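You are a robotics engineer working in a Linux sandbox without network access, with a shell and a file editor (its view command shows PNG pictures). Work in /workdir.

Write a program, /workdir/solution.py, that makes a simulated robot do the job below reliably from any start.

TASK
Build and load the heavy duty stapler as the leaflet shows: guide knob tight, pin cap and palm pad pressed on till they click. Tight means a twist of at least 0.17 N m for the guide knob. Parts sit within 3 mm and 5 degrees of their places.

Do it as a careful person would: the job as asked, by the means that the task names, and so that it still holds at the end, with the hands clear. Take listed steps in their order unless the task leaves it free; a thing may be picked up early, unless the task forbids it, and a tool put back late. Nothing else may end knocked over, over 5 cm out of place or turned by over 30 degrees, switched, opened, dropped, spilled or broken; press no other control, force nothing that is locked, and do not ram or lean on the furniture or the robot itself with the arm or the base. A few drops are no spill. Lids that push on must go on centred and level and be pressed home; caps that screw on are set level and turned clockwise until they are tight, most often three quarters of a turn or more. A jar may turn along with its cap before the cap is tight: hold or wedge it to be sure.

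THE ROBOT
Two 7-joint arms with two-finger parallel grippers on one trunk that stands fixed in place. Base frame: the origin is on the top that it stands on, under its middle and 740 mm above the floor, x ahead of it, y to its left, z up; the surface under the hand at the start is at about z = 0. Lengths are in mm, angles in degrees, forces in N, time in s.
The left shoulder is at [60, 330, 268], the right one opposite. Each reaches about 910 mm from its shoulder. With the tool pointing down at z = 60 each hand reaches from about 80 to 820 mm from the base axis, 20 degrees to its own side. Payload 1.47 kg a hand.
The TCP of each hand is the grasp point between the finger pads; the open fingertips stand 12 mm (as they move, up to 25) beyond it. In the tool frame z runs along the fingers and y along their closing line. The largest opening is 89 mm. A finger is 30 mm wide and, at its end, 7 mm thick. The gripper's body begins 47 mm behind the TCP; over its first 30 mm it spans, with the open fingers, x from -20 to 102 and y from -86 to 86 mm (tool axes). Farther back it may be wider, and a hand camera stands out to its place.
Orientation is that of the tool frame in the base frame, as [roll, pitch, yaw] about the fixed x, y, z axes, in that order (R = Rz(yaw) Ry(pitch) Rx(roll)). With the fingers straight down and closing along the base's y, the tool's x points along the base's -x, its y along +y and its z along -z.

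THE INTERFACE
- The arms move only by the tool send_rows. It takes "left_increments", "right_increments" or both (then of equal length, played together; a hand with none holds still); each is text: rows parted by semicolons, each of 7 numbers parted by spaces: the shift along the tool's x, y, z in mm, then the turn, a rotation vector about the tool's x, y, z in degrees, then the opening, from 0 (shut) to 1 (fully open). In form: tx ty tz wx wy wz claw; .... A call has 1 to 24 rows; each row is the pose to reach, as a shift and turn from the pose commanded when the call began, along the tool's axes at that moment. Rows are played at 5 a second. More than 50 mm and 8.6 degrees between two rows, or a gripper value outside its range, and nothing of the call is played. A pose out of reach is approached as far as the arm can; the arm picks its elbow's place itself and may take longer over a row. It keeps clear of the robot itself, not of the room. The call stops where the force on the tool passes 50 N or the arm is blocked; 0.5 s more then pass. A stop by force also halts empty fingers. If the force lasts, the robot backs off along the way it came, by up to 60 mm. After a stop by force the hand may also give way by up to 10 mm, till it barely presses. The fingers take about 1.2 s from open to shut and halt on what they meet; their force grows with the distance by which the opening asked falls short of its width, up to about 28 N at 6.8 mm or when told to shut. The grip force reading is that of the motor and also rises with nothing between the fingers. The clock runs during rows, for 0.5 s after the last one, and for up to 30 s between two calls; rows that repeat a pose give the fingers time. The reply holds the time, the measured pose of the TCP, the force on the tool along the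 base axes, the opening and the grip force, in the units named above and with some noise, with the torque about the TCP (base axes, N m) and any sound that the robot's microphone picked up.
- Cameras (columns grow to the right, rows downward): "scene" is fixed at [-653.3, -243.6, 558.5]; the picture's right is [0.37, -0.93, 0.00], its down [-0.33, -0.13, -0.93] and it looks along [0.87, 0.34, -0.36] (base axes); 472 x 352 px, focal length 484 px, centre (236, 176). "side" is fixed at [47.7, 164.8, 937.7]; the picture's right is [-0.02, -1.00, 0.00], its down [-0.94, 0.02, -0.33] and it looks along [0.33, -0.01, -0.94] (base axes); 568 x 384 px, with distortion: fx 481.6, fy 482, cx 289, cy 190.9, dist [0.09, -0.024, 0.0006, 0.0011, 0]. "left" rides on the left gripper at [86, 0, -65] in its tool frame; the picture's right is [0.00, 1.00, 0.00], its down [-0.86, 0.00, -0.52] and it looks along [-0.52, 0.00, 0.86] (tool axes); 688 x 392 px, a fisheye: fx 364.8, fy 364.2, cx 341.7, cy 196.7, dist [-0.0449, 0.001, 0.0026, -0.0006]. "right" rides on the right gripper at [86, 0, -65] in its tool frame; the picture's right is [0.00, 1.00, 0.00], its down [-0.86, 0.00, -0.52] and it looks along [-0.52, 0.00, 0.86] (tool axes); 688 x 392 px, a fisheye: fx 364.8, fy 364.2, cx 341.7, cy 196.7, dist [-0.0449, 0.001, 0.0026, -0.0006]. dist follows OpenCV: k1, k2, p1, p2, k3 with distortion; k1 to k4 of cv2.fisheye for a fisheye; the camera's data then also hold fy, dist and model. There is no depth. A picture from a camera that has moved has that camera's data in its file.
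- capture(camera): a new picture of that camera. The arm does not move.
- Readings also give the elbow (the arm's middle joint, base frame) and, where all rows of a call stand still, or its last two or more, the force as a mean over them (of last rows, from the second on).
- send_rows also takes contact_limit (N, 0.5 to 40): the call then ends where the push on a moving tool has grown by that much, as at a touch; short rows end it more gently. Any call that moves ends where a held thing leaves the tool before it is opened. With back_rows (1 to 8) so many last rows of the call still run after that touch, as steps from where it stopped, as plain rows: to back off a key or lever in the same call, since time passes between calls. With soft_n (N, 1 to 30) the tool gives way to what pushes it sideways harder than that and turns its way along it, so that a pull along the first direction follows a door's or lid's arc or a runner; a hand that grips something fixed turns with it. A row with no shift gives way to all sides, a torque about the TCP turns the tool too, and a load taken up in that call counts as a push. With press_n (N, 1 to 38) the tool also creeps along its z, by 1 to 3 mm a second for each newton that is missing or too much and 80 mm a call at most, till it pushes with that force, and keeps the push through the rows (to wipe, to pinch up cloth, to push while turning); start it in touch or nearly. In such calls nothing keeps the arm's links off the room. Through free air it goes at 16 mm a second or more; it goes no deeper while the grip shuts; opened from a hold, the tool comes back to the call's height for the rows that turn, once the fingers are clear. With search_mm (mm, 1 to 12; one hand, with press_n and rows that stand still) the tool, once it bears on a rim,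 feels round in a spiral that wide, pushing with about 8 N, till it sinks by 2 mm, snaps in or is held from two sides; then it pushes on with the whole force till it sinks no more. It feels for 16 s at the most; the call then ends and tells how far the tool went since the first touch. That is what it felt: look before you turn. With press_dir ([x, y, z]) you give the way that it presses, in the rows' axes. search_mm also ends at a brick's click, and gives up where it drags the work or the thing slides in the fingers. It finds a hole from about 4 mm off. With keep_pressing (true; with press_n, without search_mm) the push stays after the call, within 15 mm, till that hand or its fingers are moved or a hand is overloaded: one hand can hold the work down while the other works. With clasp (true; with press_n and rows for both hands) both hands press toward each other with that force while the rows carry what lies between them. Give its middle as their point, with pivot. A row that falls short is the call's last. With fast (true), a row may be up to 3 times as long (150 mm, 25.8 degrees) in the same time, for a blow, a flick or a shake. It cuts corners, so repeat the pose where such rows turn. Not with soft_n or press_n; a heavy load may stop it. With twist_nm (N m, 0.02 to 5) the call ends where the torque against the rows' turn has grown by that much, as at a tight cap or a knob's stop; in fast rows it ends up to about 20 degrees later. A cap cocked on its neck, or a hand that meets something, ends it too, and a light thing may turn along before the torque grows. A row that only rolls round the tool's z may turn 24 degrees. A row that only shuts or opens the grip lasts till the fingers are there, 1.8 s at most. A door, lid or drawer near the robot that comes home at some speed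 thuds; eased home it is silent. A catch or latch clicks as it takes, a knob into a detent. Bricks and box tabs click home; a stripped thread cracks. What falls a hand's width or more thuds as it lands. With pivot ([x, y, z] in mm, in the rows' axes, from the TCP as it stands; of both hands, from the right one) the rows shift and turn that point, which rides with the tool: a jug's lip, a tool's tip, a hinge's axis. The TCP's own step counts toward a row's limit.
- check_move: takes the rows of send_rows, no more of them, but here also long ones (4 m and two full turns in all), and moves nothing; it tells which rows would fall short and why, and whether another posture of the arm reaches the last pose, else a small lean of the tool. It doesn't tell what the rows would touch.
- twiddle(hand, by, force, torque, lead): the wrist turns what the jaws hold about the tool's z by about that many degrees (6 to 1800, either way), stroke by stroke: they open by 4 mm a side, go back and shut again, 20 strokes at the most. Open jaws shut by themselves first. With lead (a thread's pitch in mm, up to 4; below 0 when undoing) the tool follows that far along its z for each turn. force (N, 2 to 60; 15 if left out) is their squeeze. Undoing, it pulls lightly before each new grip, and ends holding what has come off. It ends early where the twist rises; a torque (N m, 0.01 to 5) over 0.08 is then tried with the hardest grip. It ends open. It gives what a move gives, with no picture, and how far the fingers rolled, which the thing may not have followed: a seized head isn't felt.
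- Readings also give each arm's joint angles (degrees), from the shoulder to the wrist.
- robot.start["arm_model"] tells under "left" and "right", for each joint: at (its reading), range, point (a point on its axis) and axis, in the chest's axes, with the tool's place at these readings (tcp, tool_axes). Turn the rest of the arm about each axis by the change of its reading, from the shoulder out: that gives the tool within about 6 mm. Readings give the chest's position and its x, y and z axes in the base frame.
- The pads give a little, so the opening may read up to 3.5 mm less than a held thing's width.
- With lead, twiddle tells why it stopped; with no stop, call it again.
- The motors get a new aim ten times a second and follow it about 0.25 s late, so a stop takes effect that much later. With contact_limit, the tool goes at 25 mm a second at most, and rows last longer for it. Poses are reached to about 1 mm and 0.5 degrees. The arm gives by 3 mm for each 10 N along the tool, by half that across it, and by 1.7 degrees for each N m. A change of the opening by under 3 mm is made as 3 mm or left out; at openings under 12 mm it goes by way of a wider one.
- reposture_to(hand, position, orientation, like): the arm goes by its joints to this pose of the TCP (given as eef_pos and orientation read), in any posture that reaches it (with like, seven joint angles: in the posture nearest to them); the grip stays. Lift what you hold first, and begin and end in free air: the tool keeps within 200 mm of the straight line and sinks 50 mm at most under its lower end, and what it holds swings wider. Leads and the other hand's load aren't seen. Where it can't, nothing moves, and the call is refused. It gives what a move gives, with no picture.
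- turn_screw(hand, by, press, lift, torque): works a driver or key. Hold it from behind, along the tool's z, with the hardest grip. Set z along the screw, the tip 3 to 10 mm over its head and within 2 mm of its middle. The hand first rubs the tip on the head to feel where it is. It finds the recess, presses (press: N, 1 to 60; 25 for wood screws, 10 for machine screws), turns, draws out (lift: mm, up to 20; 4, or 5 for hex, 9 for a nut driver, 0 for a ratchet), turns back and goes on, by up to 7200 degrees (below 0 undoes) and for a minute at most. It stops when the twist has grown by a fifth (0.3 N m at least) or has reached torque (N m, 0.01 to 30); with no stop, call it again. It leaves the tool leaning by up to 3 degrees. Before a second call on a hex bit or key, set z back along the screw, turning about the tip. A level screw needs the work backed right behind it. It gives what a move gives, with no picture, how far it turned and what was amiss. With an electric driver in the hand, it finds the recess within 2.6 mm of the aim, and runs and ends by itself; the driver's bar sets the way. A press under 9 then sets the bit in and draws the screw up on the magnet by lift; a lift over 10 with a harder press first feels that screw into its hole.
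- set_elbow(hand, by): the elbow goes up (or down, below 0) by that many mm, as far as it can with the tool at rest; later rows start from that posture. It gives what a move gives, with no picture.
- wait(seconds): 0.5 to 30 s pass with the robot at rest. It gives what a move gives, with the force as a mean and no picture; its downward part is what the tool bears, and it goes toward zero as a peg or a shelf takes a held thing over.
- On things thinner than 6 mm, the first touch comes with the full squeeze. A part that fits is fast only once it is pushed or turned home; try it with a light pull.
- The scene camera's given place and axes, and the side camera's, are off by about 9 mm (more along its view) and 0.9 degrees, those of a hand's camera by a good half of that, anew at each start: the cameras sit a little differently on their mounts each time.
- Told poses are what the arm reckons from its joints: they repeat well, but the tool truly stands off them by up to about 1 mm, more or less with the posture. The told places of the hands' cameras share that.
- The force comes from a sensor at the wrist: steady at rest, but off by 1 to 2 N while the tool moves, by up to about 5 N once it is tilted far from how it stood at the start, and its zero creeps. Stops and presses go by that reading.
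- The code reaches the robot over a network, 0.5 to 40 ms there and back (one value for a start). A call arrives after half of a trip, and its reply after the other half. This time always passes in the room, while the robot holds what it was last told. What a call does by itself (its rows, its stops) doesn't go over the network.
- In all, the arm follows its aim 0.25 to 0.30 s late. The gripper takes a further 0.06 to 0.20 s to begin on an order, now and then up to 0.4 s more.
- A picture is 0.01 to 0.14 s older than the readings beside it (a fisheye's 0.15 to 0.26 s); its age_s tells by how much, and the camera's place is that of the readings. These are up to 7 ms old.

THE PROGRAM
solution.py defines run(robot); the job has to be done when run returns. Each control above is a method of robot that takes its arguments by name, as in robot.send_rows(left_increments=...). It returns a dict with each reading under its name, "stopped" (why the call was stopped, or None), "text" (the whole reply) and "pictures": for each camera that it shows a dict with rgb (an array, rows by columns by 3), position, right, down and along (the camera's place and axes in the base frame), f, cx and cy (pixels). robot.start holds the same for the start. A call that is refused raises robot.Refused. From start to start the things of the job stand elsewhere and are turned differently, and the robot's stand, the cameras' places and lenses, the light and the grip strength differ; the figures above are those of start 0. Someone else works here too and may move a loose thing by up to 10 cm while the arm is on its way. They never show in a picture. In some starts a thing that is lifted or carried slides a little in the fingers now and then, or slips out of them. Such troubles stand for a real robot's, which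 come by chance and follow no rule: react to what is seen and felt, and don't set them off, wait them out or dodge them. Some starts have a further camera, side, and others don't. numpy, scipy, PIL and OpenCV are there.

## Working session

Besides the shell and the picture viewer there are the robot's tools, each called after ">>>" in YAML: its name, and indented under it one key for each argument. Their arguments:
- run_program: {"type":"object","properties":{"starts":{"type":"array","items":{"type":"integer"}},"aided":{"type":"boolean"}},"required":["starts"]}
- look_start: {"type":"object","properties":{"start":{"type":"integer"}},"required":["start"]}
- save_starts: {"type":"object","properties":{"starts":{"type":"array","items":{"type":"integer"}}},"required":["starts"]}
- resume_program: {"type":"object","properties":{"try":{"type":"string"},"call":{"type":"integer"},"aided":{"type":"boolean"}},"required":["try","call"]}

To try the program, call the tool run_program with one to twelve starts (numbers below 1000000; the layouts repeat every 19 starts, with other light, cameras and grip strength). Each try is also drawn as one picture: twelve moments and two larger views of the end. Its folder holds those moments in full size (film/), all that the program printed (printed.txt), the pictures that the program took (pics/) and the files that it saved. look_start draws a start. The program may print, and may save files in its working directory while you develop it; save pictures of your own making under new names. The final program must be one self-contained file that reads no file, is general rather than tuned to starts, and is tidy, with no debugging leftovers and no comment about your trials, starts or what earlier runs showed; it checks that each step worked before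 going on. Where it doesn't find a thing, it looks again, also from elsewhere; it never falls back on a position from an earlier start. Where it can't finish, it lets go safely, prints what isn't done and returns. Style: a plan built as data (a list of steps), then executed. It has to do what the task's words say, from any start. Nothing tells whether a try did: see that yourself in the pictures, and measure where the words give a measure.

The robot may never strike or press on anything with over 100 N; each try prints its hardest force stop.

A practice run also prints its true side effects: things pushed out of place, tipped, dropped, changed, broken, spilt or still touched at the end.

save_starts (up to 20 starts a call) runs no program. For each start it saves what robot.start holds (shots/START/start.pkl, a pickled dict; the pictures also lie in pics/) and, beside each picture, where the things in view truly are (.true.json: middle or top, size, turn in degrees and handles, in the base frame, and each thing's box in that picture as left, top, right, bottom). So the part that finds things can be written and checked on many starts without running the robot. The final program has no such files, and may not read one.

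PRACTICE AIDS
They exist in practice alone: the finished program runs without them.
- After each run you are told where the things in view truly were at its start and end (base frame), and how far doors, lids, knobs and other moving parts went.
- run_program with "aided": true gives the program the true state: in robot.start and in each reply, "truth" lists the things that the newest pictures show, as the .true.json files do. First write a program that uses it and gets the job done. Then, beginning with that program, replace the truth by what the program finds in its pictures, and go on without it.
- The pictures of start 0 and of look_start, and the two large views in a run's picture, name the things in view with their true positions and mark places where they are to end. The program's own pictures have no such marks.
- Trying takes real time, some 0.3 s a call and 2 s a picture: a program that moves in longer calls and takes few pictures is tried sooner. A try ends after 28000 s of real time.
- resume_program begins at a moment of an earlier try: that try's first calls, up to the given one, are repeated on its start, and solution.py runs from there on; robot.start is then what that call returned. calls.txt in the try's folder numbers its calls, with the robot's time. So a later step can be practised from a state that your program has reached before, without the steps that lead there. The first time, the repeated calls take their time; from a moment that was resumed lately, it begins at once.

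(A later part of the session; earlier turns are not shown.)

```bash
cd /workdir && cat src/10_math.py src/20_shapes.py src/30_hand.py
```

```text
"""Build and load the heavy duty stapler as its leaflet shows.

The left hand does the work; the right hand backs the hinge pin while its cap is pressed on.
Things are found by fitting simple solid models to pictures of the left hand's camera.
PLAN, at the end of this file, lists the steps.  Units: mm, degrees, N, N m.
"""
import copy
import itertools
from dataclasses import dataclass
from functools import cached_property, lru_cache

import cv2
import numpy as np
from scipy import ndimage
from scipy.spatial import ConvexHull
from scipy.spatial.transform import Rotation

inv, norm = np.linalg.inv, np.linalg.norm
X, Y, Z = np.eye(3)


# ---------------------------------------------------------------- poses (4 x 4 matrices)

def unit(v):
    v = np.asarray(v, float)
    return v / (norm(v, axis=-1, keepdims=True) + 1e-12)


def dot(a, b):
    return np.einsum("...i,...i->...", a, b)


def pose(place=(0, 0, 0), axes=np.eye(3)):
    m = np.eye(4)
    m[:3, :3], m[:3, 3] = axes, place
    return m


def shift(x=0.0, y=0.0, z=0.0):
    return pose((x, y, z))


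def turn(rotation_vector):
    return pose(axes=Rotation.from_rotvec(rotation_vector, degrees=True).as_matrix())


def turn_of(m):
    return Rotation.from_matrix(m[:3, :3]).as_rotvec(degrees=True)


def apply(m, points):
    return np.asarray(points, float) @ m[:3, :3].T + m[:3, 3]


def angle(a, b):
    return np.degrees(np.arccos(np.clip(dot(unit(a), unit(b)), -1, 1)))


def swing(a, b):
    """The shortest turn that takes direction a to direction b."""
    axis = np.cross(unit(a), unit(b))
    if norm(axis) < 1e-6:
        axis = np.cross(a, np.eye(3)[np.argmin(np.abs(a))])
    return turn(unit(axis) * angle(a, b))


def nudged(m, step):
    """m shifted by step[:3] and turned about its own origin by step[3:], along the outer axes."""
    return pose(m[:3, 3] + step[:3], turn(step[3:])[:3, :3] @ m[:3, :3])


def step_between(a, b):
    """The step that nudges a to b."""
    return np.r_[b[:3, 3] - a[:3, 3], turn_of(b @ inv(a))]


def apart(a, b):
    step = step_between(a, b)
    return norm(step[:3]), norm(step[3:])


def heading(v):
    return np.degrees(np.arctan2(v[1], v[0]))


def on_table(m):
    return pose(m[:3, 3] * (1, 1, 0)) @ turn(heading(m[:, 0]) * Z)


def grid(*axes):
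    return np.stack(np.meshgrid(*axes, indexing="ij"), -1).reshape(-1, len(axes)).astype(float)


# All poses are kept in the bench's axes: x along the leaflet to its right, y toward it, z up.
BENCH = turn(-135 * Z)
TO_BENCH = inv(BENCH)


# ---------------------------------------------------------------- solid models

class Solid:
    """The convex hull of some points.  Without a paint it only takes up room and hides things."""

    def __init__(self, points, paint=None, fillet=0.0, edged=True):
        self.hull = ConvexHull(points)
        self.corners = self.hull.points[self.hull.vertices]
        self.planes = np.unique(self.hull.equations.round(5), axis=0)
        self.low, self.high = self.corners.min(0), self.corners.max(0)
        self.paint, self.fillet, self.edged = paint, fillet, edged and paint is not None
        self.frame = np.vstack([self.corners] + [row[:3] for row in self.edge_samples(25.0)])

    def distance(self, points):
        return (self.planes[:, :3] @ points.T + self.planes[:, 3:]).max(0)

    def hides(self, points, eye, skin):
        start, end = (self.planes[:, :3] @ p + self.planes[:, 3:] - skin for p in (points.T, eye[:, None]))
        cut = start / (start - end + 1e-12)
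        enter = np.where(start > 0, np.where(end > 0, 2, cut), 0).max(0)
        return enter < np.where((end > 0) & (start <= 0), cut, 1).min(0)

    def depths(self, eye, rays):
        """How far each ray from the eye goes till it meets the solid."""
        slope = np.tensordot(np.float32(self.planes[:, :3]), rays, (1, 2))
        cut = np.float32(self.planes[:, :3] @ eye + self.planes[:, 3])[:, None, None] / (-1e-9 - slope)
        enter, leave = np.where(slope < 0, cut, 0).max(0), np.where(slope < 0, np.inf, cut).min(0)
        return np.where(enter < leave, enter, np.inf)

    def edge_samples(self, spacing):
        """Rows of: point, tangent, the two faces' normals, length (long edges count less), fillet."""
        points, normals = self.hull.points, self.hull.equations[:, :3]
        for i, (triangle, neighbours) in enumerate(zip(self.hull.simplices, self.hull.neighbors)):
            for k, j in enumerate(neighbours):
                if j > i and normals[i] @ normals[j] < 0.9999:
                    a, b = points[np.delete(triangle, k)]
                    count = max(1, round(norm(b - a) / spacing))
                    for share in (np.arange(count) + 0.5) / count:
                        yield np.r_[a + share * (b - a), unit(b - a), normals[i], normals[j],
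                                    min(norm(b - a), np.sqrt(30 * norm(b - a))) / count, self.fillet]

    def face_samples(self, spacing):
        """Rows of: point, normal; one for each square of the spacing."""
        a, b, c = self.hull.points[self.hull.simplices].transpose(1, 0, 2)
        area = np.cumsum(norm(np.cross(b - a, c - a), axis=1) / 2)
        k = np.arange(max(1, round(area[-1] / spacing ** 2))) + 0.5
        face = np.searchsorted(area, k / len(k) * area[-1])
        uv = np.outer(k, (0.7548777, 0.5698403)) % 1
        uv = np.where(uv.sum(1, keepdims=True) > 1, 1 - uv, uv)
        points = a[face] + uv[:, :1] * (b - a)[face] + uv[:, 1:] * (c - a)[face]
        return np.c_[points, self.hull.equations[face, :3]]


def box(x, y, z, *look, **more):
    """Each side is a (from, to) pair or a half width."""
    return Solid(grid(*[s if np.ndim(s) else (-s, s) for s in (x, y, z)]), *look, **more)


def lathe(profile, *look, at=(0, 0), sides=24, **more):
    """A body of revolution about z, from (radius, z) pairs."""
    turns = np.arange(sides) * 2 * np.pi / sides
    return Solid([(at[0] + r * np.cos(t), at[1] + r * np.sin(t), z)
                  for r, z in profile for t in turns], *look, **more)


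def prism(x, outline, *look, **more):
    """An outline of (y, z) pairs drawn out along x."""
    return Solid([(side, y, z) for side in x for y, z in outline], *look, **more)


def bore(centre, normal, radius):
    """Edge samples round the mouth of a hole."""
    turns = np.arange(12) * np.pi / 6
    spokes = apply(swing(Z, normal), np.c_[np.cos(turns), np.sin(turns), 0 * turns])
    return [np.r_[np.add(centre, radius * s), np.cross(normal, s), normal, normal, radius * np.pi / 6, 0]
            for s in spokes]


def line(xs, y, z):
    """Edge samples, 2 mm long, of a line along x that shows from above."""
    return [np.r_[x, y, z, X, Z, Z, 2, 0] for x in xs]


class Shape:
    """A thing made of solids, with sample points on its edges and faces.

    ups: its directions that can point up when it is at rest.  twins: the turns that leave it the same.
    stripes: where its surface shows grooves or a coil's turns, as rows of: point, normal, direction across them.
    """

    def __init__(self, solids, bores=(), spacing=2.0, ups=(Z,), twins=(np.eye(4),), stripes=()):
        self.solids, self.spacing, self.stripes = solids, spacing, np.reshape(stripes, (-1, 9))
        self.ups, self.twins = unit(ups), np.array(twins)
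        self.corners = np.vstack([s.corners for s in solids])
        self.low, self.high = self.corners.min(0), self.corners.max(0)
        self.radius = norm(self.corners, axis=1).max()
        self.long = self.radius > 100
        self.spots = [75 * Y, -75 * Y] if self.long else [0 * Y]
        edges, faces, paints = [np.reshape(bores, (-1, 14))], [], []
        for solid in solids:
            others = [s for s in solids if s is not solid]
            if solid.edged:
                rows = np.array(list(solid.edge_samples(spacing)))
                aside = 0.3 * unit(rows[:, 6:9] - rows[:, 9:12]) - 0.02 * (rows[:, 6:9] + rows[:, 9:12])
                edges.append(rows[(self.distance(rows[:, :3] + aside, others) > 0)
                                  & (self.distance(rows[:, :3] - aside, others) > 0)])
            rows = solid.face_samples(spacing * 1.25)
            faces.append(rows[self.distance(rows[:, :3] + 0.1 * rows[:, 3:], others) > 0])
            paints += [solid.paint or ""] * len(faces[-1])
        self.edges, self.faces, self.paints = np.vstack(edges), np.vstack(faces), np.array(paints)
        self.skin = np.vstack([self.corners, self.faces[:, :3]])
        painted = np.flatnonzero(self.paints != "")
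        self.probes = painted[::len(painted) // 300 + 1]

    def distance(self, points, solids=None, far=40.0):
        """Signed distance of each point from the shape, never too large, and `far` at the most."""
        result = np.full(len(points), far, float)
        for solid in self.solids if solids is None else solids:
            near = np.all((points > solid.low - far) & (points < solid.high + far), axis=1)
            if near.any():
                result[near] = np.minimum(result[near], solid.distance(points[near]))
        return result

    def hides(self, points, eye, skin=-0.08):
        return np.any([s.hides(points, eye, skin) for s in self.solids], axis=0)

    def apart(self, a, b):
        """Distance and angle between two poses, of which a twin's counts as the same."""
        trace = np.einsum("ij,kij->k", (inv(a) @ b)[:3, :3], self.twins[:, :3, :3]).max()
        return norm(a[:3, 3] - b[:3, 3]), np.degrees(np.arccos(np.clip((trace - 1) / 2, -1, 1)))

    def outline(self, eye):
        """The edge samples seen from the eye: points, tangents, lengths, and which lie on a contour."""
        point, one, two = self.edges[:, :3], self.edges[:, 6:9], self.edges[:, 9:12]
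        sight = unit(eye - point)
        a, b, bend = dot(sight, one), dot(sight, two), dot(one, two)
        contour = (a > 0) != (b > 0)
        seen = np.flatnonzero(contour | ((np.minimum(a, b) > 0.04) & ((bend < 0.75) | (bend > 0.99995))))
        seen = seen[~self.hides(point[seen], eye)]
        rows, contour = self.edges[seen], contour[seen]
        middle = one[seen] + two[seen]
        across = unit(np.cross(sight[seen], rows[:, 3:6]))
        bulge = np.where(contour[:, None], across * np.sign(dot(across, middle))[:, None], unit(middle))
        points = rows[:, :3] + rows[:, 13:] * (bulge - middle / (1 + bend[seen, None]))
        return points, rows[:, 3:6], rows[:, 12], contour


SIDES = (-1, 1)
HALF_TURNS = [turn(a * Z) for a in (0, 180)]
ALL_TURNS = [turn(a * Z) for a in range(0, 360, 2)]
HINGE = np.array([0.0, 118.0, 68.0])

BASE = Shape(
    [Solid([(x * (26 + 10 * np.cos(t)), y * (130 + 10 * np.sin(t)), z) for x in SIDES for y in SIDES
            for t in np.linspace(0, np.pi / 2, 6) for z in (1.5, 18)], "grey", 1.5),
     box(17.7, (96, 140), (18, 54), "grey", edged=False), box(17.7, (135.6, 140), (54, 66), "grey", edged=False),
     box(28, 130, (0, 1.5), "grey", edged=False),
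     box(22, (-10, 14), (17, 18.1)), box((19, 32), (-121, -49), (17, 18.1)),
     lathe([(2.7, 18), (2.7, 32), (1.9, 33)], "grey", at=(0, -78), sides=12),
     lathe([(5.4, 18), (5.4, 32.5), (4.3, 34)], "grey", at=(0, -51), sides=16)]
    + [solid for s in SIDES for solid in (
        lathe([(2.5, 18), (2.5, 24), (1.3, 25.5)], "grey", at=(11 * s, -124), sides=12),
        box((17.7 * s, 23.2 * s), (96, 140), (18, 78), "grey"),
        Solid([(x * s, y, z) for x, z in ((17.7, 78), (23.2, 78), (20.3, 84), (23.2, 84))
               for y in (96, 140)], "grey"),
        prism((17.7 * s, 23.2 * s), [(50.5, 18), (96, 18), (96, 56)], "grey"))],
    [bore(HINGE + 23.2 * s * X, s * X, 4.3) for s in SIDES], spacing=3.0)

ANVIL = Shape([box(18, 13, 5, "steel", 0.5)], [bore((11 * x, 0, 5 * z), z * Z, 3.3) for x in SIDES for z in SIDES],
              ups=(Z, Y, -Z), twins=HALF_TURNS, stripes=[np.r_[s * x, 0, 5, Z, Y] for s in SIDES for x in (2, 3, 4, 5)])

GUIDE = Shape([box(40, 14, (-5, 0), "yellow", 0.4), box(40, (-14, -10.5), (0, 12), "yellow", 0.4)]
              + [box((36.8 * s, 40 * s), 14, (-12, -5), "yellow", 0.4) for s in SIDES],
              [bore((0, 0, 0), Z, 3.6), bore((0, 0, -5), -Z, 3.6)], ups=(Z, Y, (0, -0.44, -0.9)))

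KNOB = Shape([lathe([(12.7, 2), (12.7, 10), (10.8, 12)], "black"), lathe([(7.2, -12), (7.2, 2)], "black")],
             ups=(Z, (0, 0.93, 0.36), -Z), twins=ALL_TURNS)

SPRING = Shape([lathe([(9, -18), (9, 18)], "grey", 1.0)], ups=(Z, Y),
               twins=ALL_TURNS + [m @ turn(180 * X) for m in ALL_TURNS],
               stripes=[np.r_[9 * m[:3, 0] + z * Z, m[:3, 0], Z] for m in ALL_TURNS[::12] for z in range(-14, 15, 4)])

MAGAZINE = Shape(
    [box(11, (-135, -121.5), (-12, 16), "steel", 0.5), box(11, (-121.5, 135), (-10, -7), "steel"),
     box(7.8, (44, 48), (-7, 3), "steel"), lathe([(3, -16), (5, -10)], at=(0, -51), sides=8)]
    + [solid for s in SIDES for solid in (box((7.8 * s, 11 * s), (-121.5, 100), (-7, 3), "steel"),
                                          box((7.8 * s, 11 * s), (100, 135), (-7, 14), "steel"))],
    [bore((11 * s, 118, 4), s * X, 4.3) for s in SIDES], spacing=2.5, ups=(Z, X, -X, -Z))

STRIP = Shape([box(6.5, 22.5, (9, 10), "copper")] + [box((5.5 * s, 6.5 * s), 22.5, (-10, 9), "copper") for s in SIDES],
              ups=(Z, X, -Z), twins=HALF_TURNS)

PUSHER = Shape([box(6.5, (-36, -12), 10.5, "orange", 0.7), box(6.5, (32, 36), (-10.5, 1.5), "steel", 0.5),
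                Solid([(4.5 * np.cos(t), y, 4.5 * np.sin(t) - 4) for y in (-12, 32)
                       for t in np.arange(8) * np.pi / 4], "steel", edged=False)], ups=(Z, X, -X, -Z))

LEVER = Shape(
    [prism((-16.5, 16.5), outline, "blue", 1.3) for outline in (
        [(-137.7, 11.3), (-137.7, 24.7), (-99, 24.7), (-99, 10)],
        [(-99, 10), (-99, 24.7), (-18, 16.7), (-18, 1.5)],
        [(-18, 1.5), (-18, 16.7), (137.7, -1), (137.7, -7.8), (102.5, -7.8)])]
    + [lathe([(4, 24.7), (4, 30), (2.3, 32)], "grey", at=(0, -117), sides=12), box(6, (-124, -118), (-4, 12))]
    + [solid for s in SIDES for solid in (box((8 * s, 16.3 * s), (-33, -21), (-22, 4), "blue", 0.5),
                                          box((12.5 * s, 16.5 * s), (102.5, 137.7), (-31.3, -7.8), "blue", 0.5))],
    [bore((16.5 * s, 120.5, -21), s * X, 4.3) for s in SIDES], spacing=3.0,
    ups=(Z, X, -X, (0, -0.11, -1)))

PIN = Shape([lathe([(9.3, 21.6), (9.3, 34.5), (8.3, 35.5)], "steel"),
             lathe([(1.9, -35.5), (3.8, -32.2), (3.8, 21.6)], "steel", sides=16)], ups=(Y, (0, 1, 0.11)), twins=ALL_TURNS)

CAP = Shape([lathe([(10, -8), (10, 6), (8.7, 8)], "black")], [bore((0, 0, -8), -Z, 4)],
            ups=(Z, Y), twins=ALL_TURNS)

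PAD = Shape([lathe([(19, -8), (19, 2.5), (13, 6.6), (4, 8)], "red", sides=32)], [bore((0, 0, -8), -Z, 4.5)],
            ups=(Z, Y, -Z), twins=ALL_TURNS)

LEAFLET = Shape([box(210, (-96, -90), (0, 5), "grey", edged=False),
                 prism((-232, 232), [(-95, 0), (-95, 5), (90, 267), (96, 267), (96, 0)])],
                line(range(-204, 205, 4), -96, 3), spacing=5.0)

WALLS = Shape([box((-400, 0), (-900, 400), (0, 900)), box((0, 1600), (0, 400), (0, 900))], spacing=200.0)

SMALL_BOARD = Shape(
    [box(105, 115, (0, 8), "board"), lathe([(4.5, 8), (4.5, 16)], at=(25, 88), sides=8)]
    + [box((x - 4, x + 4), (70, 106), (8, 17)) for x in (-72, -28)]
    + [box((x - 3, x + 3), y, (8, z)) for x in (11, 46)
       for y, z in (((-95, -65), 20), ((-89, -84), 25), ((-76, -71), 25))], spacing=6.0)

LONG_BOARD = Shape(
    [box(65, 140, (0, 8), "board")] + [box((-46, -8), (y - 5, y + 5), (8, 18)) for y in (-96, 99)]
    + [box((13, 57), (-38, -22), (8, 26)), box((13, 57), (108, 128), (8, 17))], spacing=6.0)

ROOM = Shape([lathe([(72, 0), (95, 380)], at=(60, 330 * s), sides=12) for s in SIDES]
             + [lathe([(60, 0), (60, 600)], sides=8)], spacing=100.0)


def clearance(points, bodies, far=20.0):
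    """Each point's distance from the table and from these (shape, pose) pairs, `far` at the most."""
    result = np.minimum(points[:, 2], far)
    for shape, place in bodies:
        local = apply(inv(place), points)
        near = np.all((local > shape.low - far) & (local < shape.high + far), axis=1)
        if near.any():
            result[near] = np.minimum(result[near], shape.distance(local[near], far=far))
    return result


def reach_of(opening):
    """How far the fingertips stand beyond the TCP: the fingers swing on 55 mm links."""
    return np.sqrt(55.0 ** 2 - (opening / 2 - 9.0) ** 2) - 30.0


@lru_cache(maxsize=None)
def fingers(opening):
    tip, half = reach_of(opening), opening / 2
    plate = [(x * a, tip - back) for x in SIDES for a, back in ((15.8, 38), (15.8, 4.2), (14.9, 2.1), (12.8, 1.2))]
    return Shape([solid for s in SIDES for solid in (
        Solid([(x, s * (half + y), z) for x, z in plate for y in (0, 7)], "black"),
        box(8, (s * (half + 7), s * (half + 15)), (tip - 40, tip - 9)),
        box(16, (s * (half + 2), s * (half + 18)), (tip - 58, tip - 38)))], spacing=2.4)


@lru_cache(maxsize=None)
def hand_skin(narrowest, widest):
    """Points round the room that the hand needs while its fingers move between two openings."""
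    tips = reach_of(np.linspace(narrowest, widest, 5))
    tip, root, inner, outer = tips.max(), tips.min() - 38, narrowest / 2 + 1.5, widest / 2 + 2
    fine = [Solid([(x * a, s * y, z) for x in SIDES for a, y, z in corners]) for s in SIDES for corners in (
        [(a, y, z) for a, z in ((14.5, tip), (17.5, tip - 3), (17.5, root)) for y in (inner, outer + 7)],
        [(10, outer, tip - 7), (10, outer + 12, tip - 7), (10, outer + 15, tip - 14), (10, outer + 15, root)])]
    coarse = [prism((-20, 20), [(s * (inner + 2), tip - 36), (s * (outer + 19), tip - 36), (s * (outer + 55), -35),
                                (s * (outer + 55), -80), (s * inner, -80)]) for s in SIDES]
    coarse += [box((-28, 40), 56, (-80, -45)), box(45, 58, (-250, -80)), box((-66, 0), 26, (-130, -82)),
               Solid([(x, 22 * s, z) for s in SIDES for x, z in ((68, -70), (102, -54), (121, -88), (115, -106), (35, -138))])]
    return np.vstack([solid.face_samples(spacing)[:, :3] for solids, spacing in ((fine, 4), (coarse, 14))
                      for solid in solids] + [solid.frame for solid in fine + coarse])


# ---------------------------------------------------------------- arms and hands

OPEN = 89.0


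class Trouble(Exception):
    """Something went otherwise than planned."""


class NoWay(Trouble):
    """A hand has no way to where it should go."""


def downward(facing, lean=0.0):
    """The tool pointing down with its camera on the side of that heading, then leaning so that the camera rises."""
    return turn((facing - 180) * Z) @ turn((180 + lean) * Y)


def raised(place, height):
    return shift(z=max(0.0, height - place[2, 3])) @ place


class Arm:
    """The kinematics of one arm."""

    def __init__(self, start, name):
        model = start["arm_model"][name]
        chest = TO_BENCH @ pose(start["chest position"])
        self.zero, self.limits = np.array(model["at"]), np.transpose(model["range"])
        self.points, self.axes = apply(chest, model["point"]), unit(model["axis"]) @ chest[:3, :3].T
        self.tool = chest @ pose(model["tcp"], Rotation.from_matrix(np.transpose(model["tool_axes"])).as_matrix())

    def chain(self, joints):
        """The tool's pose at these joint angles, and a point and the axis of each joint."""
        turns = Rotation.from_rotvec(self.axes * (joints - self.zero)[:, None], degrees=True).as_matrix()
        links = np.array(list(itertools.accumulate((pose(p - r @ p, r) for p, r in zip(self.points, turns)), np.matmul)))
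        return (links[-1] @ self.tool, dot(links[:, :3, :3], self.points[:, None]) + links[:, :3, 3],
                dot(links[:, :3, :3], self.axes[:, None]))

    def solve(self, goal, joints, upright=0.0):
        """Joint angles for a pose, from these on; `upright` draws the elbow up.  None if it is out of reach."""
        for k in range(60):
            tool, points, axes = self.chain(joints)
            error = step_between(tool, goal) * np.repeat([0.2, 1], 3)
            pull = (np.clip(joints, self.limits[0] + 4, self.limits[1] - 4) - joints
                    - upright * joints[2] * np.eye(7)[2]) * (k < 45)
            jacobian = np.c_[0.2 * np.radians(np.cross(axes, tool[:3, 3] - points)), axes]
            step = pull + jacobian @ np.linalg.solve(jacobian.T @ jacobian + 1e-4 * np.eye(6), error - pull @ jacobian)
            if norm(error) < 0.02 and norm(step) < 0.2:
                return joints
            joints = np.clip(joints + step / max(1, np.abs(step).max() / 25), self.limits[0] + 2, self.limits[1] - 2)
        return None

    def posture(self, goal):
        """Joint angles for a pose with the elbow up and the wrist well within its range, or None."""
        swivel = heading(apply(BENCH, apply(goal, -250 * Z) - self.points[0])) * self.axes[0, 2]
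        seed = np.array([swivel, 0, 0, 110, 0, 70, 0.0])
        tool, _, axes = self.chain(seed)
        roll = ((heading(goal[:3, 1]) - heading(tool[:3, 1])) * axes[6, 2] + 180) % 360 - 180
        for seed[6] in (roll, -roll)[:1 + (abs(roll) > 120)]:
            joints = self.solve(goal, seed.copy(), upright=0.3)
            if joints is not None and abs(joints[6]) < 155 and abs(joints[2]) < 45 and joints[5] > 5:
                return joints
        return None

    def is_clear(self, joints, bodies):
        """Whether forearm and wrist are off these bodies; the robot keeps clear of itself."""
        points, bodies = self.chain(joints)[1], [body for body in bodies if body[0] is not ROOM]
        gaps = clearance(np.vstack([np.linspace(points[3], points[5], 6), points[6]]), bodies, 85)
        return gaps[:-1].min() >= 85 and gaps[-1] >= 65

    def reaches(self, goal, bodies):
        joints = self.posture(goal)
        return joints is not None and self.is_clear(joints, bodies)


class Hand:
    """One hand.  Both hands share the robot's latest readings."""

    def __init__(self, robot, name, readings):
        self.robot, self.name, self.readings = robot, name, readings
        self.arm = Arm(readings, name)
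        self.opening, self.tare = OPEN, np.zeros(6)
        self.held_width = None

    @property
    def pose(self):
        axes = Rotation.from_euler("xyz", self.readings[self.name + "_orientation"], degrees=True).as_matrix()
        return TO_BENCH @ pose(self.readings[self.name + "_eef_pos"], axes)

    @property
    def joints(self):
        return np.array(self.readings[self.name + "_joint angles"], float)

    @property
    def width(self):
        return self.readings[self.name + "_gripper_width"]

    @property
    def wrench(self):
        """Force and torque on the tool since it was last weighed."""
        force = self.readings.get(self.name + "_mean force", self.readings[self.name + "_ft_force"])
        return apply(TO_BENCH, [force, self.readings[self.name + "_torque"]]).ravel() - self.tare

    def call(self, control, **arguments):
        try:
            reply = getattr(self.robot, control)(**arguments)
        except self.robot.Refused as refusal:
            raise NoWay(f"{control} was refused: {refusal}") from None
        self.readings.update(reply)
        if self.held_width and self.width < self.held_width - 4:
            self.held_width = None
            raise Trouble("it slipped out of the fingers")
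        if reply["stopped"] and not {"contact_limit", "twist_nm"} & set(arguments):
            raise Trouble(f"the {self.name} hand was stopped: {reply['stopped']}")

    def rows(self, steps, origin):
        """The argument of send_rows for these steps, which are along the bench's axes."""
        rows = (np.r_[step[:3] @ origin[:3, :3], step[3:] @ origin[:3, :3], self.opening / OPEN] for step in steps)
        return {self.name + "_increments": ";".join(" ".join(f"{v:.3f}" for v in row) for row in rows)}

    def send(self, **arguments):
        """Play rows; tells whether they ran to their end rather than to a touch or twist that was asked for."""
        self.call("send_rows", **arguments)
        return not self.readings["stopped"]

    def nudge(self, *steps, **limits):
        return self.send(**self.rows(steps, self.pose), **limits)

    def move(self, *goals, pace=20, **limits):
        """Go through these poses in straight lines, by `pace` mm a row at the most."""
        path = [self.pose]
        for goal in goals:
            start, step = path[-1], step_between(path[-1], goal)
            count = int(max(norm(step[:3]) / pace, norm(step[3:]) / 8)) + 1
            path += [nudged(start, step * (k + 1) / count) for k in range(count)]
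        path += path[-1:] * 2
        return all(self.send(**self.rows([step_between(path[k], p) for p in path[k + 1:k + 25]], path[k]), **limits)
                   for k in range(0, len(path) - 1, 24))

    def grip(self, opening):
        self.opening, self.held_width = min(opening, OPEN), None
        self.nudge(np.zeros(6))

    def weigh(self):
        self.call("wait", seconds=0.6)
        self.tare = self.tare + self.wrench

    def reposture(self, goal, joints):
        goal = BENCH @ goal
        self.call("reposture_to", hand=self.name, position=goal[:3, 3].tolist(), like=joints.tolist(),
                  orientation=Rotation.from_matrix(goal[:3, :3]).as_euler("xyz", degrees=True).tolist())

    def travel(self, goal, bodies, load=None):
        """Go to a pose in free air, no higher over the bodies than needed.  load: points of a held thing."""
        width = round(self.width)
        points = np.vstack([hand_skin(width, width)[::2]] + ([] if load is None else [load]))
        for height in range(0, 420, 20):
            start, end = raised(self.pose, height), raised(goal, height)
            if 0 < height < min(start[2, 3], end[2, 3]):
                continue
            first, last = self.arm.solve(start, self.joints), self.arm.posture(end)
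            if first is None or last is None:
                continue
            sweep = np.abs(last - first).max()
            by_joints = load is None and sweep > 25
            sag = 50 if by_joints else 15 if sweep > 12 else 0
            postures = np.linspace(first, last, int(sweep / 3) + 2)
            path = [self.arm.chain(joints)[0] for joints in postures]
            if (clearance(np.vstack([apply(p, points) for p in path]) - sag * Z, bodies, 8).min() < 8
                    or not all(self.arm.is_clear(joints, bodies) for joints in postures[2:-2])):
                continue
            if by_joints:
                if start[2, 3] > self.pose[2, 3]:
                    self.move(start, pace=30)
                self.reposture(end, last)
                self.call("wait", seconds=0.5)
                return self.move(goal) if end[2, 3] > goal[2, 3] else None
            return self.move(start, *path[1:-1], end, goal, pace=25)
        raise NoWay("there is no free way for the hand")


def press(pushes, most, done=lambda: False):
    """Let each hand push along its direction, ever harder up to `most`, till done; it gives way sideways.

    With `most` at zero the hands ease off instead.  Tells whether it was done.
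    """
    held = {hand: hand.pose for hand in pushes}
    lead, patience = next(iter(pushes)), 3 if most else 1
    for _ in range(60):
        loads = [-hand.wrench[:3] @ way for hand, way in pushes.items()]
        wanted = max(min(min(loads) + 5, most), min(loads) - 10)
        misses = {hand: hand.wrench[:3] + wanted * way for hand, way in pushes.items()}
        patience -= wanted == most and max(map(norm, misses.values())) < 2.5
        if patience <= 0:
            break
        rows = {}
        for hand, miss in misses.items():
            rows |= hand.rows([np.r_[0.28 * miss, 0.6 * turn_of(held[hand] @ inv(hand.pose))]] * 3, hand.pose)
        lead.send(**rows)
        if done():
            return True
    return False
```

```bash
cd /workdir && cat src/40_view.py src/45_find.py
```

```text
# ---------------------------------------------------------------- pictures

def tones_of(rgb):
    """For each pixel, the logarithms of red over green, of green over blue, and of green."""
    level = np.log(cv2.GaussianBlur(rgb.astype(np.float32), (0, 0), 1.0) + 4)
    return level @ np.float32([[1, -1, 0], [0, 1, -1], [0, 1, 0]]).T


# A pixel has a paint as far as each weighted sum of its tones, less the table's, has gone from one bound to the other.
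PAINTS = {
    "grey": [((0.55, 0.83, 0), -0.08, -0.2), ((0, 1, 0), -0.7, -0.5)],
    "black": [((0.3, 0.5, 1), -0.5, -0.9), ((1, 0, 0), 0.2, 0.1), ((0, 1, 0), 0.4, 0.2), ((0, 1, 0), -0.7, -0.5)],
    "blue": [((0, 1, 0), -0.42, -0.6)],
    "yellow": [((-3, 1, 0), 0.12, 0.3), ((0, 1, 0), 0.2, 0.4)],
    "copper": [((1, -0.3, 0), 0.03, 0.08), ((1, 0, 0), 0.02, 0.08), ((1, -0.4, 0), 0.32, 0.22)],
    "orange": [((1, -0.4, 0), 0.17, 0.3), ((1, -1, 0), 0.85, 0.65)],
    "red": [((1, -1, 0), 0.5, 0.75), ((1, 0, 0), 0.3, 0.45)],
    "board": [((1, -0.5, 0), 0.0, -0.03), ((0, 1, 0), -0.2, -0.1)],
}
PAINTS["steel"] = PAINTS["grey"]
LOOK_ALIKES = [{"grey", "steel", "black"}, {"copper", "orange"}, {"orange", "red"}]


class Camera:
    """A hand camera: its pose in the tool frame and the table's tones, both found as the job goes on."""

    def __init__(self, picture, tool):
        axes = Rotation.from_matrix(np.c_[picture["right"], picture["down"], picture["along"]]).as_matrix()
        self.mount = self.told = inv(tool) @ TO_BENCH @ pose(picture["position"], axes)
        self.focal = np.array([picture["f"], picture["fy"]])
        self.centre = np.array([picture["cx"], picture["cy"]])
        self.distortion = np.r_[picture["dist"][::-1], 1]
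        self.size = np.array(picture["rgb"].shape[1::-1])
        self.table = np.zeros(2, np.float32)
        spots = (np.dstack(np.meshgrid(*[np.arange(0, n, 2) for n in self.size])) + 0.01 - self.centre) / self.focal
        thetas = np.linspace(0, 1.6, 200)
        theta = np.interp(norm(spots, axis=2), thetas * np.polyval(self.distortion, thetas ** 2), thetas)
        self.rays = np.float32(np.dstack([unit(spots) * np.sin(theta)[..., None], np.cos(theta)]))

    def project(self, points):
        off_axis = np.hypot(points[..., 0], points[..., 1]) + 1e-9
        theta = np.arctan2(off_axis, points[..., 2])
        scale = theta * np.polyval(self.distortion, np.minimum(theta, 1.6) ** 2) / off_axis
        return self.centre + self.focal * points[..., :2] * scale[..., None]


class View:
    """A picture, with the pose and opening that the hand had."""

    def __init__(self, camera, rgb, tool, opening):
        self.camera, self.rgb, self.tool, self.opening = camera, rgb, tool, opening
        self.fingers = fingers(round(opening, 1))
        level = cv2.GaussianBlur(rgb.astype(np.float32), (0, 0), 0.7)
        channels = level @ np.float32([[1, 1, 1], [3.5, -3.5, 0], [1.5, 1.5, -3]]).T / 3
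        self.slopes = [cv2.Sobel(channels, -1, 1 - k, k, scale=1 / 8) for k in (0, 1)]
        self.grain = np.median(norm(self.slopes[0][::3, ::3], axis=2))
        self.paints, self.patches, self.taken = {}, {}, {}
        self.known_edges = np.zeros(rgb.shape[:2], np.uint8)
        self.depth = np.full(camera.rays.shape[:2], np.inf, np.float32)

    @property
    def frame(self):
        return self.tool @ self.camera.mount

    @property
    def eye(self):
        return self.frame[:3, 3]

    def project(self, points):
        return self.camera.project(apply(inv(self.frame), points))

    def painted(self, paint):
        """For each pixel, from -1 to 1: how surely it has that paint."""
        if paint not in self.paints:
            tones = tones_of(self.rgb)
            tones[..., :2] -= self.camera.table
            some = tones[::4, ::4].reshape(-1, 3)
            tones[..., 2] -= np.median(some[np.argsort(norm(some[:, :2], axis=1))[:len(some) // 3], 2])
            self.paints[paint] = np.float16(2 * np.prod([np.clip((tones @ np.float32(weights) - a) / (b - a), 0, 1)
                                                         for weights, a, b in PAINTS[paint]], axis=0) - 1)
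        return self.paints[paint]

    def draw(self, shape, place):
        """For each solid in view: its paint, a window of the picture at half size, and its depths there."""
        back = inv(place) @ self.frame
        for solid in shape.solids:
            pixels = self.project(apply(place, solid.frame)) / 2
            low, high = np.int32(np.clip([pixels.min(0) - 1, pixels.max(0) + 2], 0, self.camera.size // 2))
            if np.all(low < high):
                window = np.s_[low[1]:high[1], low[0]:high[0]]
                yield solid.paint, window, solid.depths(back[:3, 3], self.camera.rays[window] @ np.float32(back[:3, :3].T))

    def strokes(self, shape, place):
        """The ends, in the picture, of short lines along the shape's edges."""
        points, tangents = shape.outline(apply(inv(place), self.eye))[:2]
        ends = points[:, None] + 0.6 * shape.spacing * np.reshape(SIDES, (2, 1)) * tangents[:, None]
        return np.int32(self.project(apply(place, ends)).round())

    def among(self, bodies):
        """This view, knowing what the fingers and these (shape, pose) pairs cover of it."""
        view = copy.copy(self)
        view.depth, view.known_edges, view.taken = self.depth.copy(), self.known_edges.copy(), {}
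        for shape, place in [(self.fingers, self.tool), *bodies]:
            key = id(shape), (inv(place) @ self.frame).tobytes()
            if key not in self.patches:
                self.patches[key] = list(self.draw(shape, place)), list(self.strokes(shape, place))
            patches, strokes = self.patches[key]
            cv2.polylines(view.known_edges, strokes, False, 1, 3)
            for paint, window, depths in patches:
                view.depth[window] = np.minimum(view.depth[window], depths + 12 * (paint == "board"))
                view.taken.setdefault(paint, np.zeros(view.depth.shape, np.uint8))[window] |= np.isfinite(depths)
        view.depth = cv2.erode(view.depth, None)
        view.taken = {paint: cv2.dilate(mask, None) > 0 for paint, mask in view.taken.items()}
        return view

    def sees(self, points):
        """Which points are in sight, and their columns and rows."""
        pixels = np.int32(self.project(points).round())
        inside = np.clip(pixels, 4, self.camera.size - 5)
        columns, rows = inside.T
        near = norm(points - self.eye, axis=1) < self.depth[rows // 2, columns // 2] + 4
        return np.all(pixels == inside, axis=1) & near, columns, rows

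    @cached_property
    def busy(self):
        """For each pixel, 1 if it lies among sharp edges that no known body accounts for, and -1 if not."""
        slope = np.hypot(*(slope[..., 0] for slope in self.slopes))
        edges = (slope > 2 + 1.5 * np.median(slope)) & (cv2.dilate(self.known_edges, None) == 0)
        disc = cv2.getStructuringElement(cv2.MORPH_ELLIPSE, (31, 31))
        return 2 * np.float32(cv2.morphologyEx(np.uint8(edges), cv2.MORPH_CLOSE, disc)) - 1

    def votes(self, points, paint, by_edges=False):
        """How surely each point is in front of that paint, and whether the view can tell.

        In front of a known body of like paint it can only tell by strange edges.
        """
        seen, columns, rows = self.sees(points)
        values = np.float32(self.painted(paint)[rows, columns])
        for other, mask in self.taken.items():
            alike = other == paint or any({other, paint} <= paints for paints in LOOK_ALIKES)
            if alike and by_edges:
                values = np.where(mask[rows // 2, columns // 2], self.busy[rows, columns], values)
            elif alike or other is None:
                seen &= ~mask[rows // 2, columns // 2]
        return values * seen, seen

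    def stripes(self, shape, place):
        """For each of the shape's striped spots that is in sight, from 0 to 1: how clearly it shows stripes."""
        eye, rows = apply(inv(place), self.eye), shape.stripes
        rows = rows[(dot(rows[:, 3:6], unit(eye - rows[:, :3])) > 0.3) & self.sees(apply(place, rows[:, :3]))[0]]
        lines = self.project(apply(place, rows[:, None, :3] + np.arange(-3, 4)[:, None] * rows[:, None, 6:]))
        along = unit(lines[:, -1:] - lines[:, :1])
        slopes = np.dstack([ndimage.map_coordinates(slope[..., 0], (lines[..., 1], lines[..., 0]), order=1)
                            for slope in self.slopes])
        across, beside = dot(slopes, along), dot(slopes, along[..., ::-1] * (1, -1))
        power = np.maximum(np.minimum(across.max(1), -across.min(1)) - np.abs(beside).mean(1) - 0.7 * self.grain, 0)
        return power / (power + 4)

    def edge_geometry(self, points, tangents):
        """For edge samples: pixel, normal in the picture, and pixels moved along it for each mm."""
        pixels = self.project(points)
        along = unit(self.project(points + 0.1 * tangents) - pixels)
        normals = along[..., ::-1] * (1, -1)
        across = unit(np.cross(points - self.eye, tangents))
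        rate = dot(self.project(points + 0.1 * across) - pixels, normals) / 0.1
        return pixels, normals, across * rate[..., None]

    def match_edges(self, shape, place, spread):
        """Look for the shape's edges within about `spread` pixels of where they should be."""
        points, tangents, lengths, contour = shape.outline(apply(inv(place), self.eye))
        points, tangents = apply(place, points), tangents @ place[:3, :3].T
        seen, columns, rows = self.sees(points)
        lengths = lengths * np.where(self.known_edges[rows, columns], 0.15, 1)
        if seen.sum() < 4:
            return None
        pixels, normals, rates = self.edge_geometry(points[seen], tangents[seen])
        along = normals[:, ::-1] * (1, -1)
        offsets = np.arange(-round(5 * spread) - 2, round(5 * spread) + 3) / 2
        lines = np.vstack([(pixels + k * along)[:, None] + offsets[:, None] * normals[:, None] for k in (-1.5, 0, 1.5)])
        dx, dy = (cv2.remap(slope, np.float32(lines), None, cv2.INTER_LINEAR).reshape(3, len(pixels), -1, 3).mean(0)
                  for slope in self.slopes)
        across, beside = (norm(dx * d[:, :1, None] + dy * d[:, 1:, None], axis=2) for d in (normals, along))
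        before, here, after = across[:, :-2], across[:, 1:-1], across[:, 2:]
        power = np.maximum(here - 1.5 * beside[:, 1:-1] - 0.7 * self.grain, 0) * (here > before) * (here >= after)
        found = offsets[1:-1] + 0.25 * np.clip((after - before) / np.maximum(2 * here - before - after, 1e-6), -1, 1)
        strength = power / (power + 4)
        best = np.arange(len(found)), np.argmax(strength * np.exp(-0.5 * (found / spread) ** 2), axis=1)
        foreshortening = norm(np.cross(unit(points[seen] - self.eye), tangents[seen]), axis=1)
        return Matches(points[seen], rates, found[best], strength[best], lengths[seen] * foreshortening, contour[seen])


@dataclass
class Matches:
    points: np.ndarray
    rates: np.ndarray
    offsets: np.ndarray
    strengths: np.ndarray
    lengths: np.ndarray
    contour: np.ndarray

    def weights(self, spread):
        return (self.strengths * self.lengths * np.where(self.contour, 1, 0.4)
                / (1 + (self.offsets / (0.6 * spread)) ** 2) ** 2)

    def jacobian(self, centre):
        """Pixels moved for each mm and degree by which the points are nudged about a centre."""
        return np.c_[self.rates, np.radians(np.cross(self.points - centre, self.rates))]


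def fit(shape, place, views, leeway, spreads=(4, 3, 2, 1.5, 1.2), pivot=None):
    """Move the shape till its edges lie on those in the views.

    leeway tells how far it may go, in mm and degrees, along and about the axes of the pivot.
    """
    start = pose(place[:3, 3]) if pivot is None else pivot
    axes = np.kron(np.eye(2), start[:3, :3])
    prior = axes @ np.diag(3.0 / np.square(leeway)) @ axes.T
    pivot, local = start, inv(start) @ place
    for spread in spreads:
        left, right = prior.copy(), prior @ step_between(pivot, start)
        for view in views:
            matches = view.match_edges(shape, pivot @ local, spread)
            if matches:
                jacobian = matches.jacobian(pivot[:3, 3])
                weighted = jacobian.T * matches.weights(spread)
                left, right = left + weighted @ jacobian, right + weighted @ matches.offsets
        pivot = nudged(pivot, np.linalg.solve(left, right))
    return pivot @ local


def fit_fingers(camera, views):
    """Shift the camera's mount till the fingers fit what stays dark in all views."""
    still = View(camera, np.sort([view.rgb for view in views], axis=0)[-2], np.eye(4), views[0].opening)
    camera.mount = camera.told
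    points, normals = still.fingers.faces[still.fingers.probes, :3], still.fingers.faces[still.fingers.probes, 3:]
    halo = points + 4 * normals
    halo = halo[~still.fingers.hides(2 * halo - still.eye, still.eye, 1.0)]
    offset = max(grid(*[np.arange(-20, 21, 2)] * 3),
                 key=lambda o: still.votes(points + o, "black")[0].mean() - still.votes(halo + o, "black")[0].mean())
    camera.mount = inv(fit(still.fingers, pose(offset), [still], (5, 5, 5, 0.002, 0.002, 0.002))) @ camera.told


def fit_mount(camera, views, base, spreads):
    """Adjust the camera's mount and the place of the stapler's base on the table till both fit all views."""
    base = on_table(base)
    for spread in spreads:
        left = np.diag(np.r_[spread ** 2 * np.repeat([1, 50], 3), 1, 1, 1e9, 1e9, 1e9, 30])
        right = left @ np.r_[step_between(camera.mount, camera.told), np.zeros(6)]
        for view in views:
            for shape, place in ((BASE, base), (view.fingers, view.tool)):
                matches = view.match_edges(shape, place, spread if shape is BASE else min(spread, 3))
                if matches:
                    jacobian = np.c_[-matches.jacobian(view.eye) @ np.kron(np.eye(2), view.tool[:3, :3]),
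                                     matches.jacobian(base[:3, 3]) * (shape is BASE)]
                    weighted = jacobian.T * matches.weights(spread) * (1 if shape is BASE else 0.2)
                    left, right = left + weighted @ jacobian, right + weighted @ matches.offsets
        step = np.linalg.solve(left, right)
        camera.mount, base = nudged(camera.mount, step[:6]), nudged(base, step[6:])
    return base

# ---------------------------------------------------------------- finding things

FREE = np.array([5, 5, 5, 10, 10, 10.0])
LEVEL = np.array([5, 5, 5, 0.02, 0.02, 10])
SURFACES = (0.0, 8.0, 18.0)
PROBES = 80


def mark_of(sighting):
    return sighting[0]


def agreement(shape, place, views):
    """A mark of about 1 for a good match: are the shape's edges seen, and its paints in its outline but not round it?

    In front of something of like paint, the edges count for the paint too.  Stripes must show where they are due.
    """
    edges, inside, outside = np.array([0, shape.radius / 2]), np.array([0, 0, 10.0]), np.array([0, 10.0])
    stripes = []
    points, normals = shape.faces[shape.probes, :3], shape.faces[shape.probes, 3:]
    halo, paints = points + (4 + shape.radius / 15) * normals, shape.paints[shape.probes]
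    for view in views:
        matches = view.match_edges(shape, place, 1.2)
        if matches:
            weights = matches.lengths * np.where(matches.contour, 1, 0.3)
            edges += weights @ (matches.strengths * np.exp(-0.5 * matches.offsets ** 2)), weights.sum()
        eye = apply(inv(place), view.eye)
        sight = unit(eye - points)
        facing = dot(normals, sight)
        mirrors_table = (paints == "steel") & ((2 * facing[:, None] * normals - sight) @ place[2, :3] < 0)
        shown = (facing > 0.1) & ~mirrors_table & ~shape.hides(points, eye)
        beside = ~shape.hides(2 * halo - eye, eye, 2.0)
        in_sight = view.sees(apply(place, points))[0]
        for paint in set(paints):
            k = shown & (paints == paint)
            votes, told = view.votes(apply(place, points[k]), paint)
            inside += np.array([votes, in_sight[k] & ~told, np.where(in_sight[k], 1, 0.15)]) @ facing[k]
            votes, told = view.votes(apply(place, halo[beside & (paints == paint)]), paint)
            outside += np.maximum(votes, 0).sum(), told.sum()
        if len(shape.stripes):
            stripes += list(view.stripes(shape, place))
    edges = edges[0] / edges[1]
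    if len(stripes) > 5:
        edges = min(edges + 0.7 * np.mean(stripes), 0.1 + 3 * np.mean(stripes))
    agreement.last = np.array([edges, inside[0] / inside[2], outside[0] / outside[1]])  # DEV
    return edges + (0.5 * inside[0] + 0.8 * edges * inside[1]) / inside[2] - 0.7 * outside[0] / outside[1]


class Volume:
    """A box of voxels, each holding how far the views agree that it has one of the shape's paints."""

    def __init__(self, shape, views, low, high, step, by_edges=False):
        self.low, self.step = np.asarray(low, float), step
        axes = [np.arange(a, b, step) for a, b in zip(low, high)]
        self.size, points = np.array([len(a) for a in axes]), grid(*axes)
        paints = list(dict.fromkeys(shape.paints[shape.probes]))
        self.layers = []
        for paint in paints:
            total, count = sum(np.array(view.votes(points, paint, by_edges)) for view in views)
            self.layers.append(ndimage.gaussian_filter(((total - 0.5) / (count + 1)).reshape(self.size), 0.7))
        self.layers = np.array(self.layers)
        k = shape.probes[np.linspace(0, len(shape.probes) - 1, PROBES).astype(int)]
        halo = shape.faces[k, :3] + 14 * shape.faces[k, 3:]
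        self.outside, self.normals = shape.distance(halo) > 10, shape.faces[k, 3:]
        self.probes = np.vstack([shape.faces[k, :3], halo])
        self.layer = np.array([paints.index(p) for p in shape.paints[np.r_[k, k]]])

    def peaks(self, radius, count):
        """The middles of the most marked blobs of about that radius."""
        sigma = np.clip(radius / 4, 3, 10) / self.step
        smooth = ndimage.gaussian_filter(np.maximum(self.layers[0] + 0.4, 0), (sigma, sigma, min(sigma, 1)))
        smooth -= 0.7 * ndimage.uniform_filter(smooth, (round(12 * sigma), round(12 * sigma), 1))
        top = smooth.max(2)
        spots = np.argwhere(top == ndimage.maximum_filter(top, round(4 * sigma) + 1))
        heights = top[tuple(spots.T)]
        spots = spots[np.argsort(-heights)[:min(count, max(1, np.sum(heights > 0.3 * heights.max())))]]
        return self.low + self.step * np.c_[spots, smooth.argmax(2)[tuple(spots.T)]]

    def values(self, places):
        points = self.probes @ places[:, :3, :3].transpose(0, 2, 1) + places[:, None, :3, 3]
        i, j, k = np.clip(np.int32((points - self.low) / self.step + 0.5), 0, self.size - 1).transpose(2, 0, 1)
        values = np.where(points[..., 2] > -2, self.layers[self.layer, i, j, k], -1)
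        sideways = self.outside & (np.abs(places[:, 2, :3] @ self.normals.T) < 0.6)
        return values[:, :PROBES].mean(1) - 0.4 * (values[:, PROBES:] * sideways).sum(1) / (sideways.sum(1) + 0.1)

    def climb(self, places, strides, chance):
        """Let each pose wander uphill in ever smaller steps; gives the poses and their values."""
        values = self.values(places)
        for scale in np.geomspace(1, 0.08, 70):
            steps, trials = chance.normal(size=(len(places), 6)) * strides * scale, places.copy()
            trials[:, :3, 3] += steps[:, :3]
            trials[:, :3, :3] = Rotation.from_rotvec(steps[:, 3:], degrees=True).as_matrix() @ places[:, :3, :3]
            new = self.values(trials)
            places, values = np.where((new > values)[:, None, None], trials, places), np.maximum(new, values)
        return places, values


def mix_ups(shape):
    """Changes of pose in a shape's own frame: turned over, moved along or about an axis, swung about an end."""
    strides = np.diag(np.r_[np.clip((shape.high - shape.low) / 10, 2.5, 4), [min(12, 300 / shape.radius)] * 3])
    changes = [nudged(np.eye(4), k * stride) for k in (1, -1, 2.5, -2.5) for stride in strides]
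    flips = [turn(180 * axis) for axis in (X, Y, Z)]
    if shape.long:
        waist = shape.skin[np.abs(shape.skin[:, 1]) < 15, 2]
        flips += [shift(z=waist.min() + waist.max()) @ flip for flip in flips[:2]]
        changes += [shift(y=s * y) @ flip for flip in HALF_TURNS for y in range(8, 25, 4) for s in SIDES]
        changes += [shift(y=end) @ turn(a * axis) @ shift(y=-end)
                    for end in (-120, 120) for axis in (X, Z) for a in (2, -2, 5, -5)]
    return [*flips, *changes, *flips]


class Search:
    """The search for one shape in some views, among known bodies.  A sighting is a (mark, pose) pair."""

    def __init__(self, shape, views, bodies, tumbles=True):
        self.shape, self.bodies, self.tumbles = shape, bodies, tumbles
        self.views = [view.among(bodies) for view in views]
        self.chance = np.random.default_rng(0)

    def judge(self, guess, leeway, spreads=(4, 3, 2, 1.5, 1.2)):
        """Fit the shape from a guess and mark the result; one that floats, sinks in or lies oddly loses."""
        place = fit(self.shape, guess, self.views, leeway, spreads)
        gap = abs(clearance(apply(place, self.shape.skin), self.bodies).min()) * self.tumbles
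        return (agreement(self.shape, place, self.views) - 0.03 * np.clip(gap - 1.5, 0, 15) - 0.06 * (leeway is FREE)
                + 0.02 * place[2, :3] @ self.shape.ups[0]), place

    def guesses(self, volume, spot):
        """Likely poses round a spot, each with the leeway that it has."""
        shape, found = self.shape, []
        around = np.arange(-120, 121, 8) if shape.long else [-10, 0, 10]
        near = spot * (1, 1, 0) + grid(around, around, [1])
        floors = [z for z in SURFACES if np.any(np.abs(clearance(near + z * Z, self.bodies) - 1) < 1.5)]
        lies = [(swing(up, Z), z - (shape.corners @ up).min())
                for up in shape.ups for z in (floors if self.tumbles else [0])]
        for lie, height in lies + [(swing(shape.ups[0], Z), None), (None, None)] * self.tumbles:
            if lie is None:
                places = np.array([pose(spot, axes) for axes in Rotation.random(48, self.chance).as_matrix()])
            else:
                places = np.array([pose(spot) @ turn(a * Z) @ lie for a in range(0, 360, 15)])
            if height is not None:
                places[:, 2, 3] = height
            strides = np.r_[1, 1, height is None, lie is None, lie is None, 1] * np.repeat([shape.radius / 5, 20], 3)
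            places, values = volume.climb(places, strides, self.chance)
            kept = []
            for k in np.argsort(-values):
                if len(kept) < (4 if lie is None else 2) and not any(
                        np.all(np.less(shape.apart(places[k], places[j]), (shape.radius / 4, 22))) for j in kept):
                    kept.append(k)
            found += [(values[k], places[k], FREE if lie is None else LEVEL) for k in kept]
        best = max(value for value, _, leeway in found if leeway is LEVEL)
        return [(place, leeway) for value, place, leeway in found if value > best - 0.3]

    def scan(self, low, high, step, spots, by_edges=False):
        """The best sighting at each of the likeliest spots between two corners, the best first."""
        volume = Volume(self.shape, self.views, low, high, step, by_edges)
        spreads = (9, 7, 5) * (not self.tumbles) + (4, 3, 2, 1.5, 1.2)
        return sorted((max((self.judge(*guess, spreads) for guess in self.guesses(volume, spot)), key=mark_of)
                       for spot in volume.peaks(self.shape.radius, spots)), key=mark_of, reverse=True)

    def polish(self, sighting):
        """Try to better a sighting by trying the poses that it could be mistaken for."""
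        shape, best = self.shape, sighting
        for change in mix_ups(shape):
            guess = best[1] @ change
            ups = (guess[:3, :3] @ shape.twins[:, :3, :3] @ shape.ups.T).transpose(0, 2, 1).reshape(-1, 3)
            levelling = turn_of(swing(ups[np.argmax(ups[:, 2])], Z))
            if norm(levelling) < 15:
                best = max(best, self.judge(nudged(guess, np.r_[0, 0, 0, levelling]), LEVEL), key=mark_of)
            if norm(levelling) > 1.5:
                best = max(best, self.judge(guess, FREE), key=mark_of)
        return best if best[0] < sighting[0] + 0.04 else self.polish(best)


def find_leaflet(views, bodies, base):
    """The pose of the leaflet, which stands behind the stapler's base."""
    views = [view.among(bodies) for view in views]
    volume = Volume(LEAFLET, views, base[:3, 3] + (-450, 80, 2), base[:3, 3] + (450, 330, 8), 5)
    places = np.array([base @ shift(x, y) @ turn(a * Z)
                       for x, y, a in grid(range(-200, 201, 10), range(230, 350, 5), range(-16, 17, 2))])
    return fit(LEAFLET, places[np.argmax(volume.values(places))], views, (1, 1, 0.02, 0.002, 0.002, 1), (9, 7, 5, 3, 2))


def find_corner(views, bodies):
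    """The pose of the room's corner: the walls stand where the table ends, to the left and behind."""
    views, corner = [view.among(bodies) for view in views], np.zeros(3)
    reach = np.arange(0, 400, 5)
    for start, way in (((-720, 150, 0), -X), ((-760, 350, 0), Y)):
        points = start + grid(reach, range(-90, 91, 10)) @ np.array([way, np.cross(Z, way)])
        grey = sum(view.votes(points, "grey")[0] for view in views).reshape(len(reach), -1).sum(1)
        corner += (way @ start + reach[np.argmin(np.cumsum(grey))]) * way
    return pose(corner)


def find_in_fingers(shape, place, view):
    """The mark and pose of a held part that was at that pose and may have slid or swung between the pads.

    One view tells little of a small part's swing, so that needs strong signs.
    """
    across, up = view.tool[:3, 1], way_out(view.tool)
    skin = apply(place, shape.skin)
    gaps = view.fingers.distance(apply(inv(view.tool), skin))
    pivot = pose(skin[gaps < gaps.min() + 1].mean(0), np.c_[np.cross(across, up), across, up])
    sightings, doubt = [], 0.01 if shape.long else 0.35
    for drop, swung in grid([0, 2, 4, 6, 9], [0, -5, 5, -11, 11, -18, 18, -27, 27]):
        moved = pivot @ shift(z=-drop) @ turn(swung * Y)
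        for cost, leeway in ((0, (0.1, 0.1, 5, 0.1, 0.1, 0.1)), (doubt, (0.1, 0.1, 5, 0.1, 10, 0.1)),
                             (doubt + 0.08, (5, 0.1, 5, 0.1, 10, 3))):
            if cost or not swung:
                found = fit(shape, moved @ inv(pivot) @ place, [view], leeway, pivot=moved)
                cost += np.dot(apart(place, found), (0.004, 0.003)) + 0.05 * max((found - place)[2, 3] - 1, 0)
                sightings.append((agreement(shape, found, [view]) - cost, found))
    return max(sightings, key=mark_of)
```

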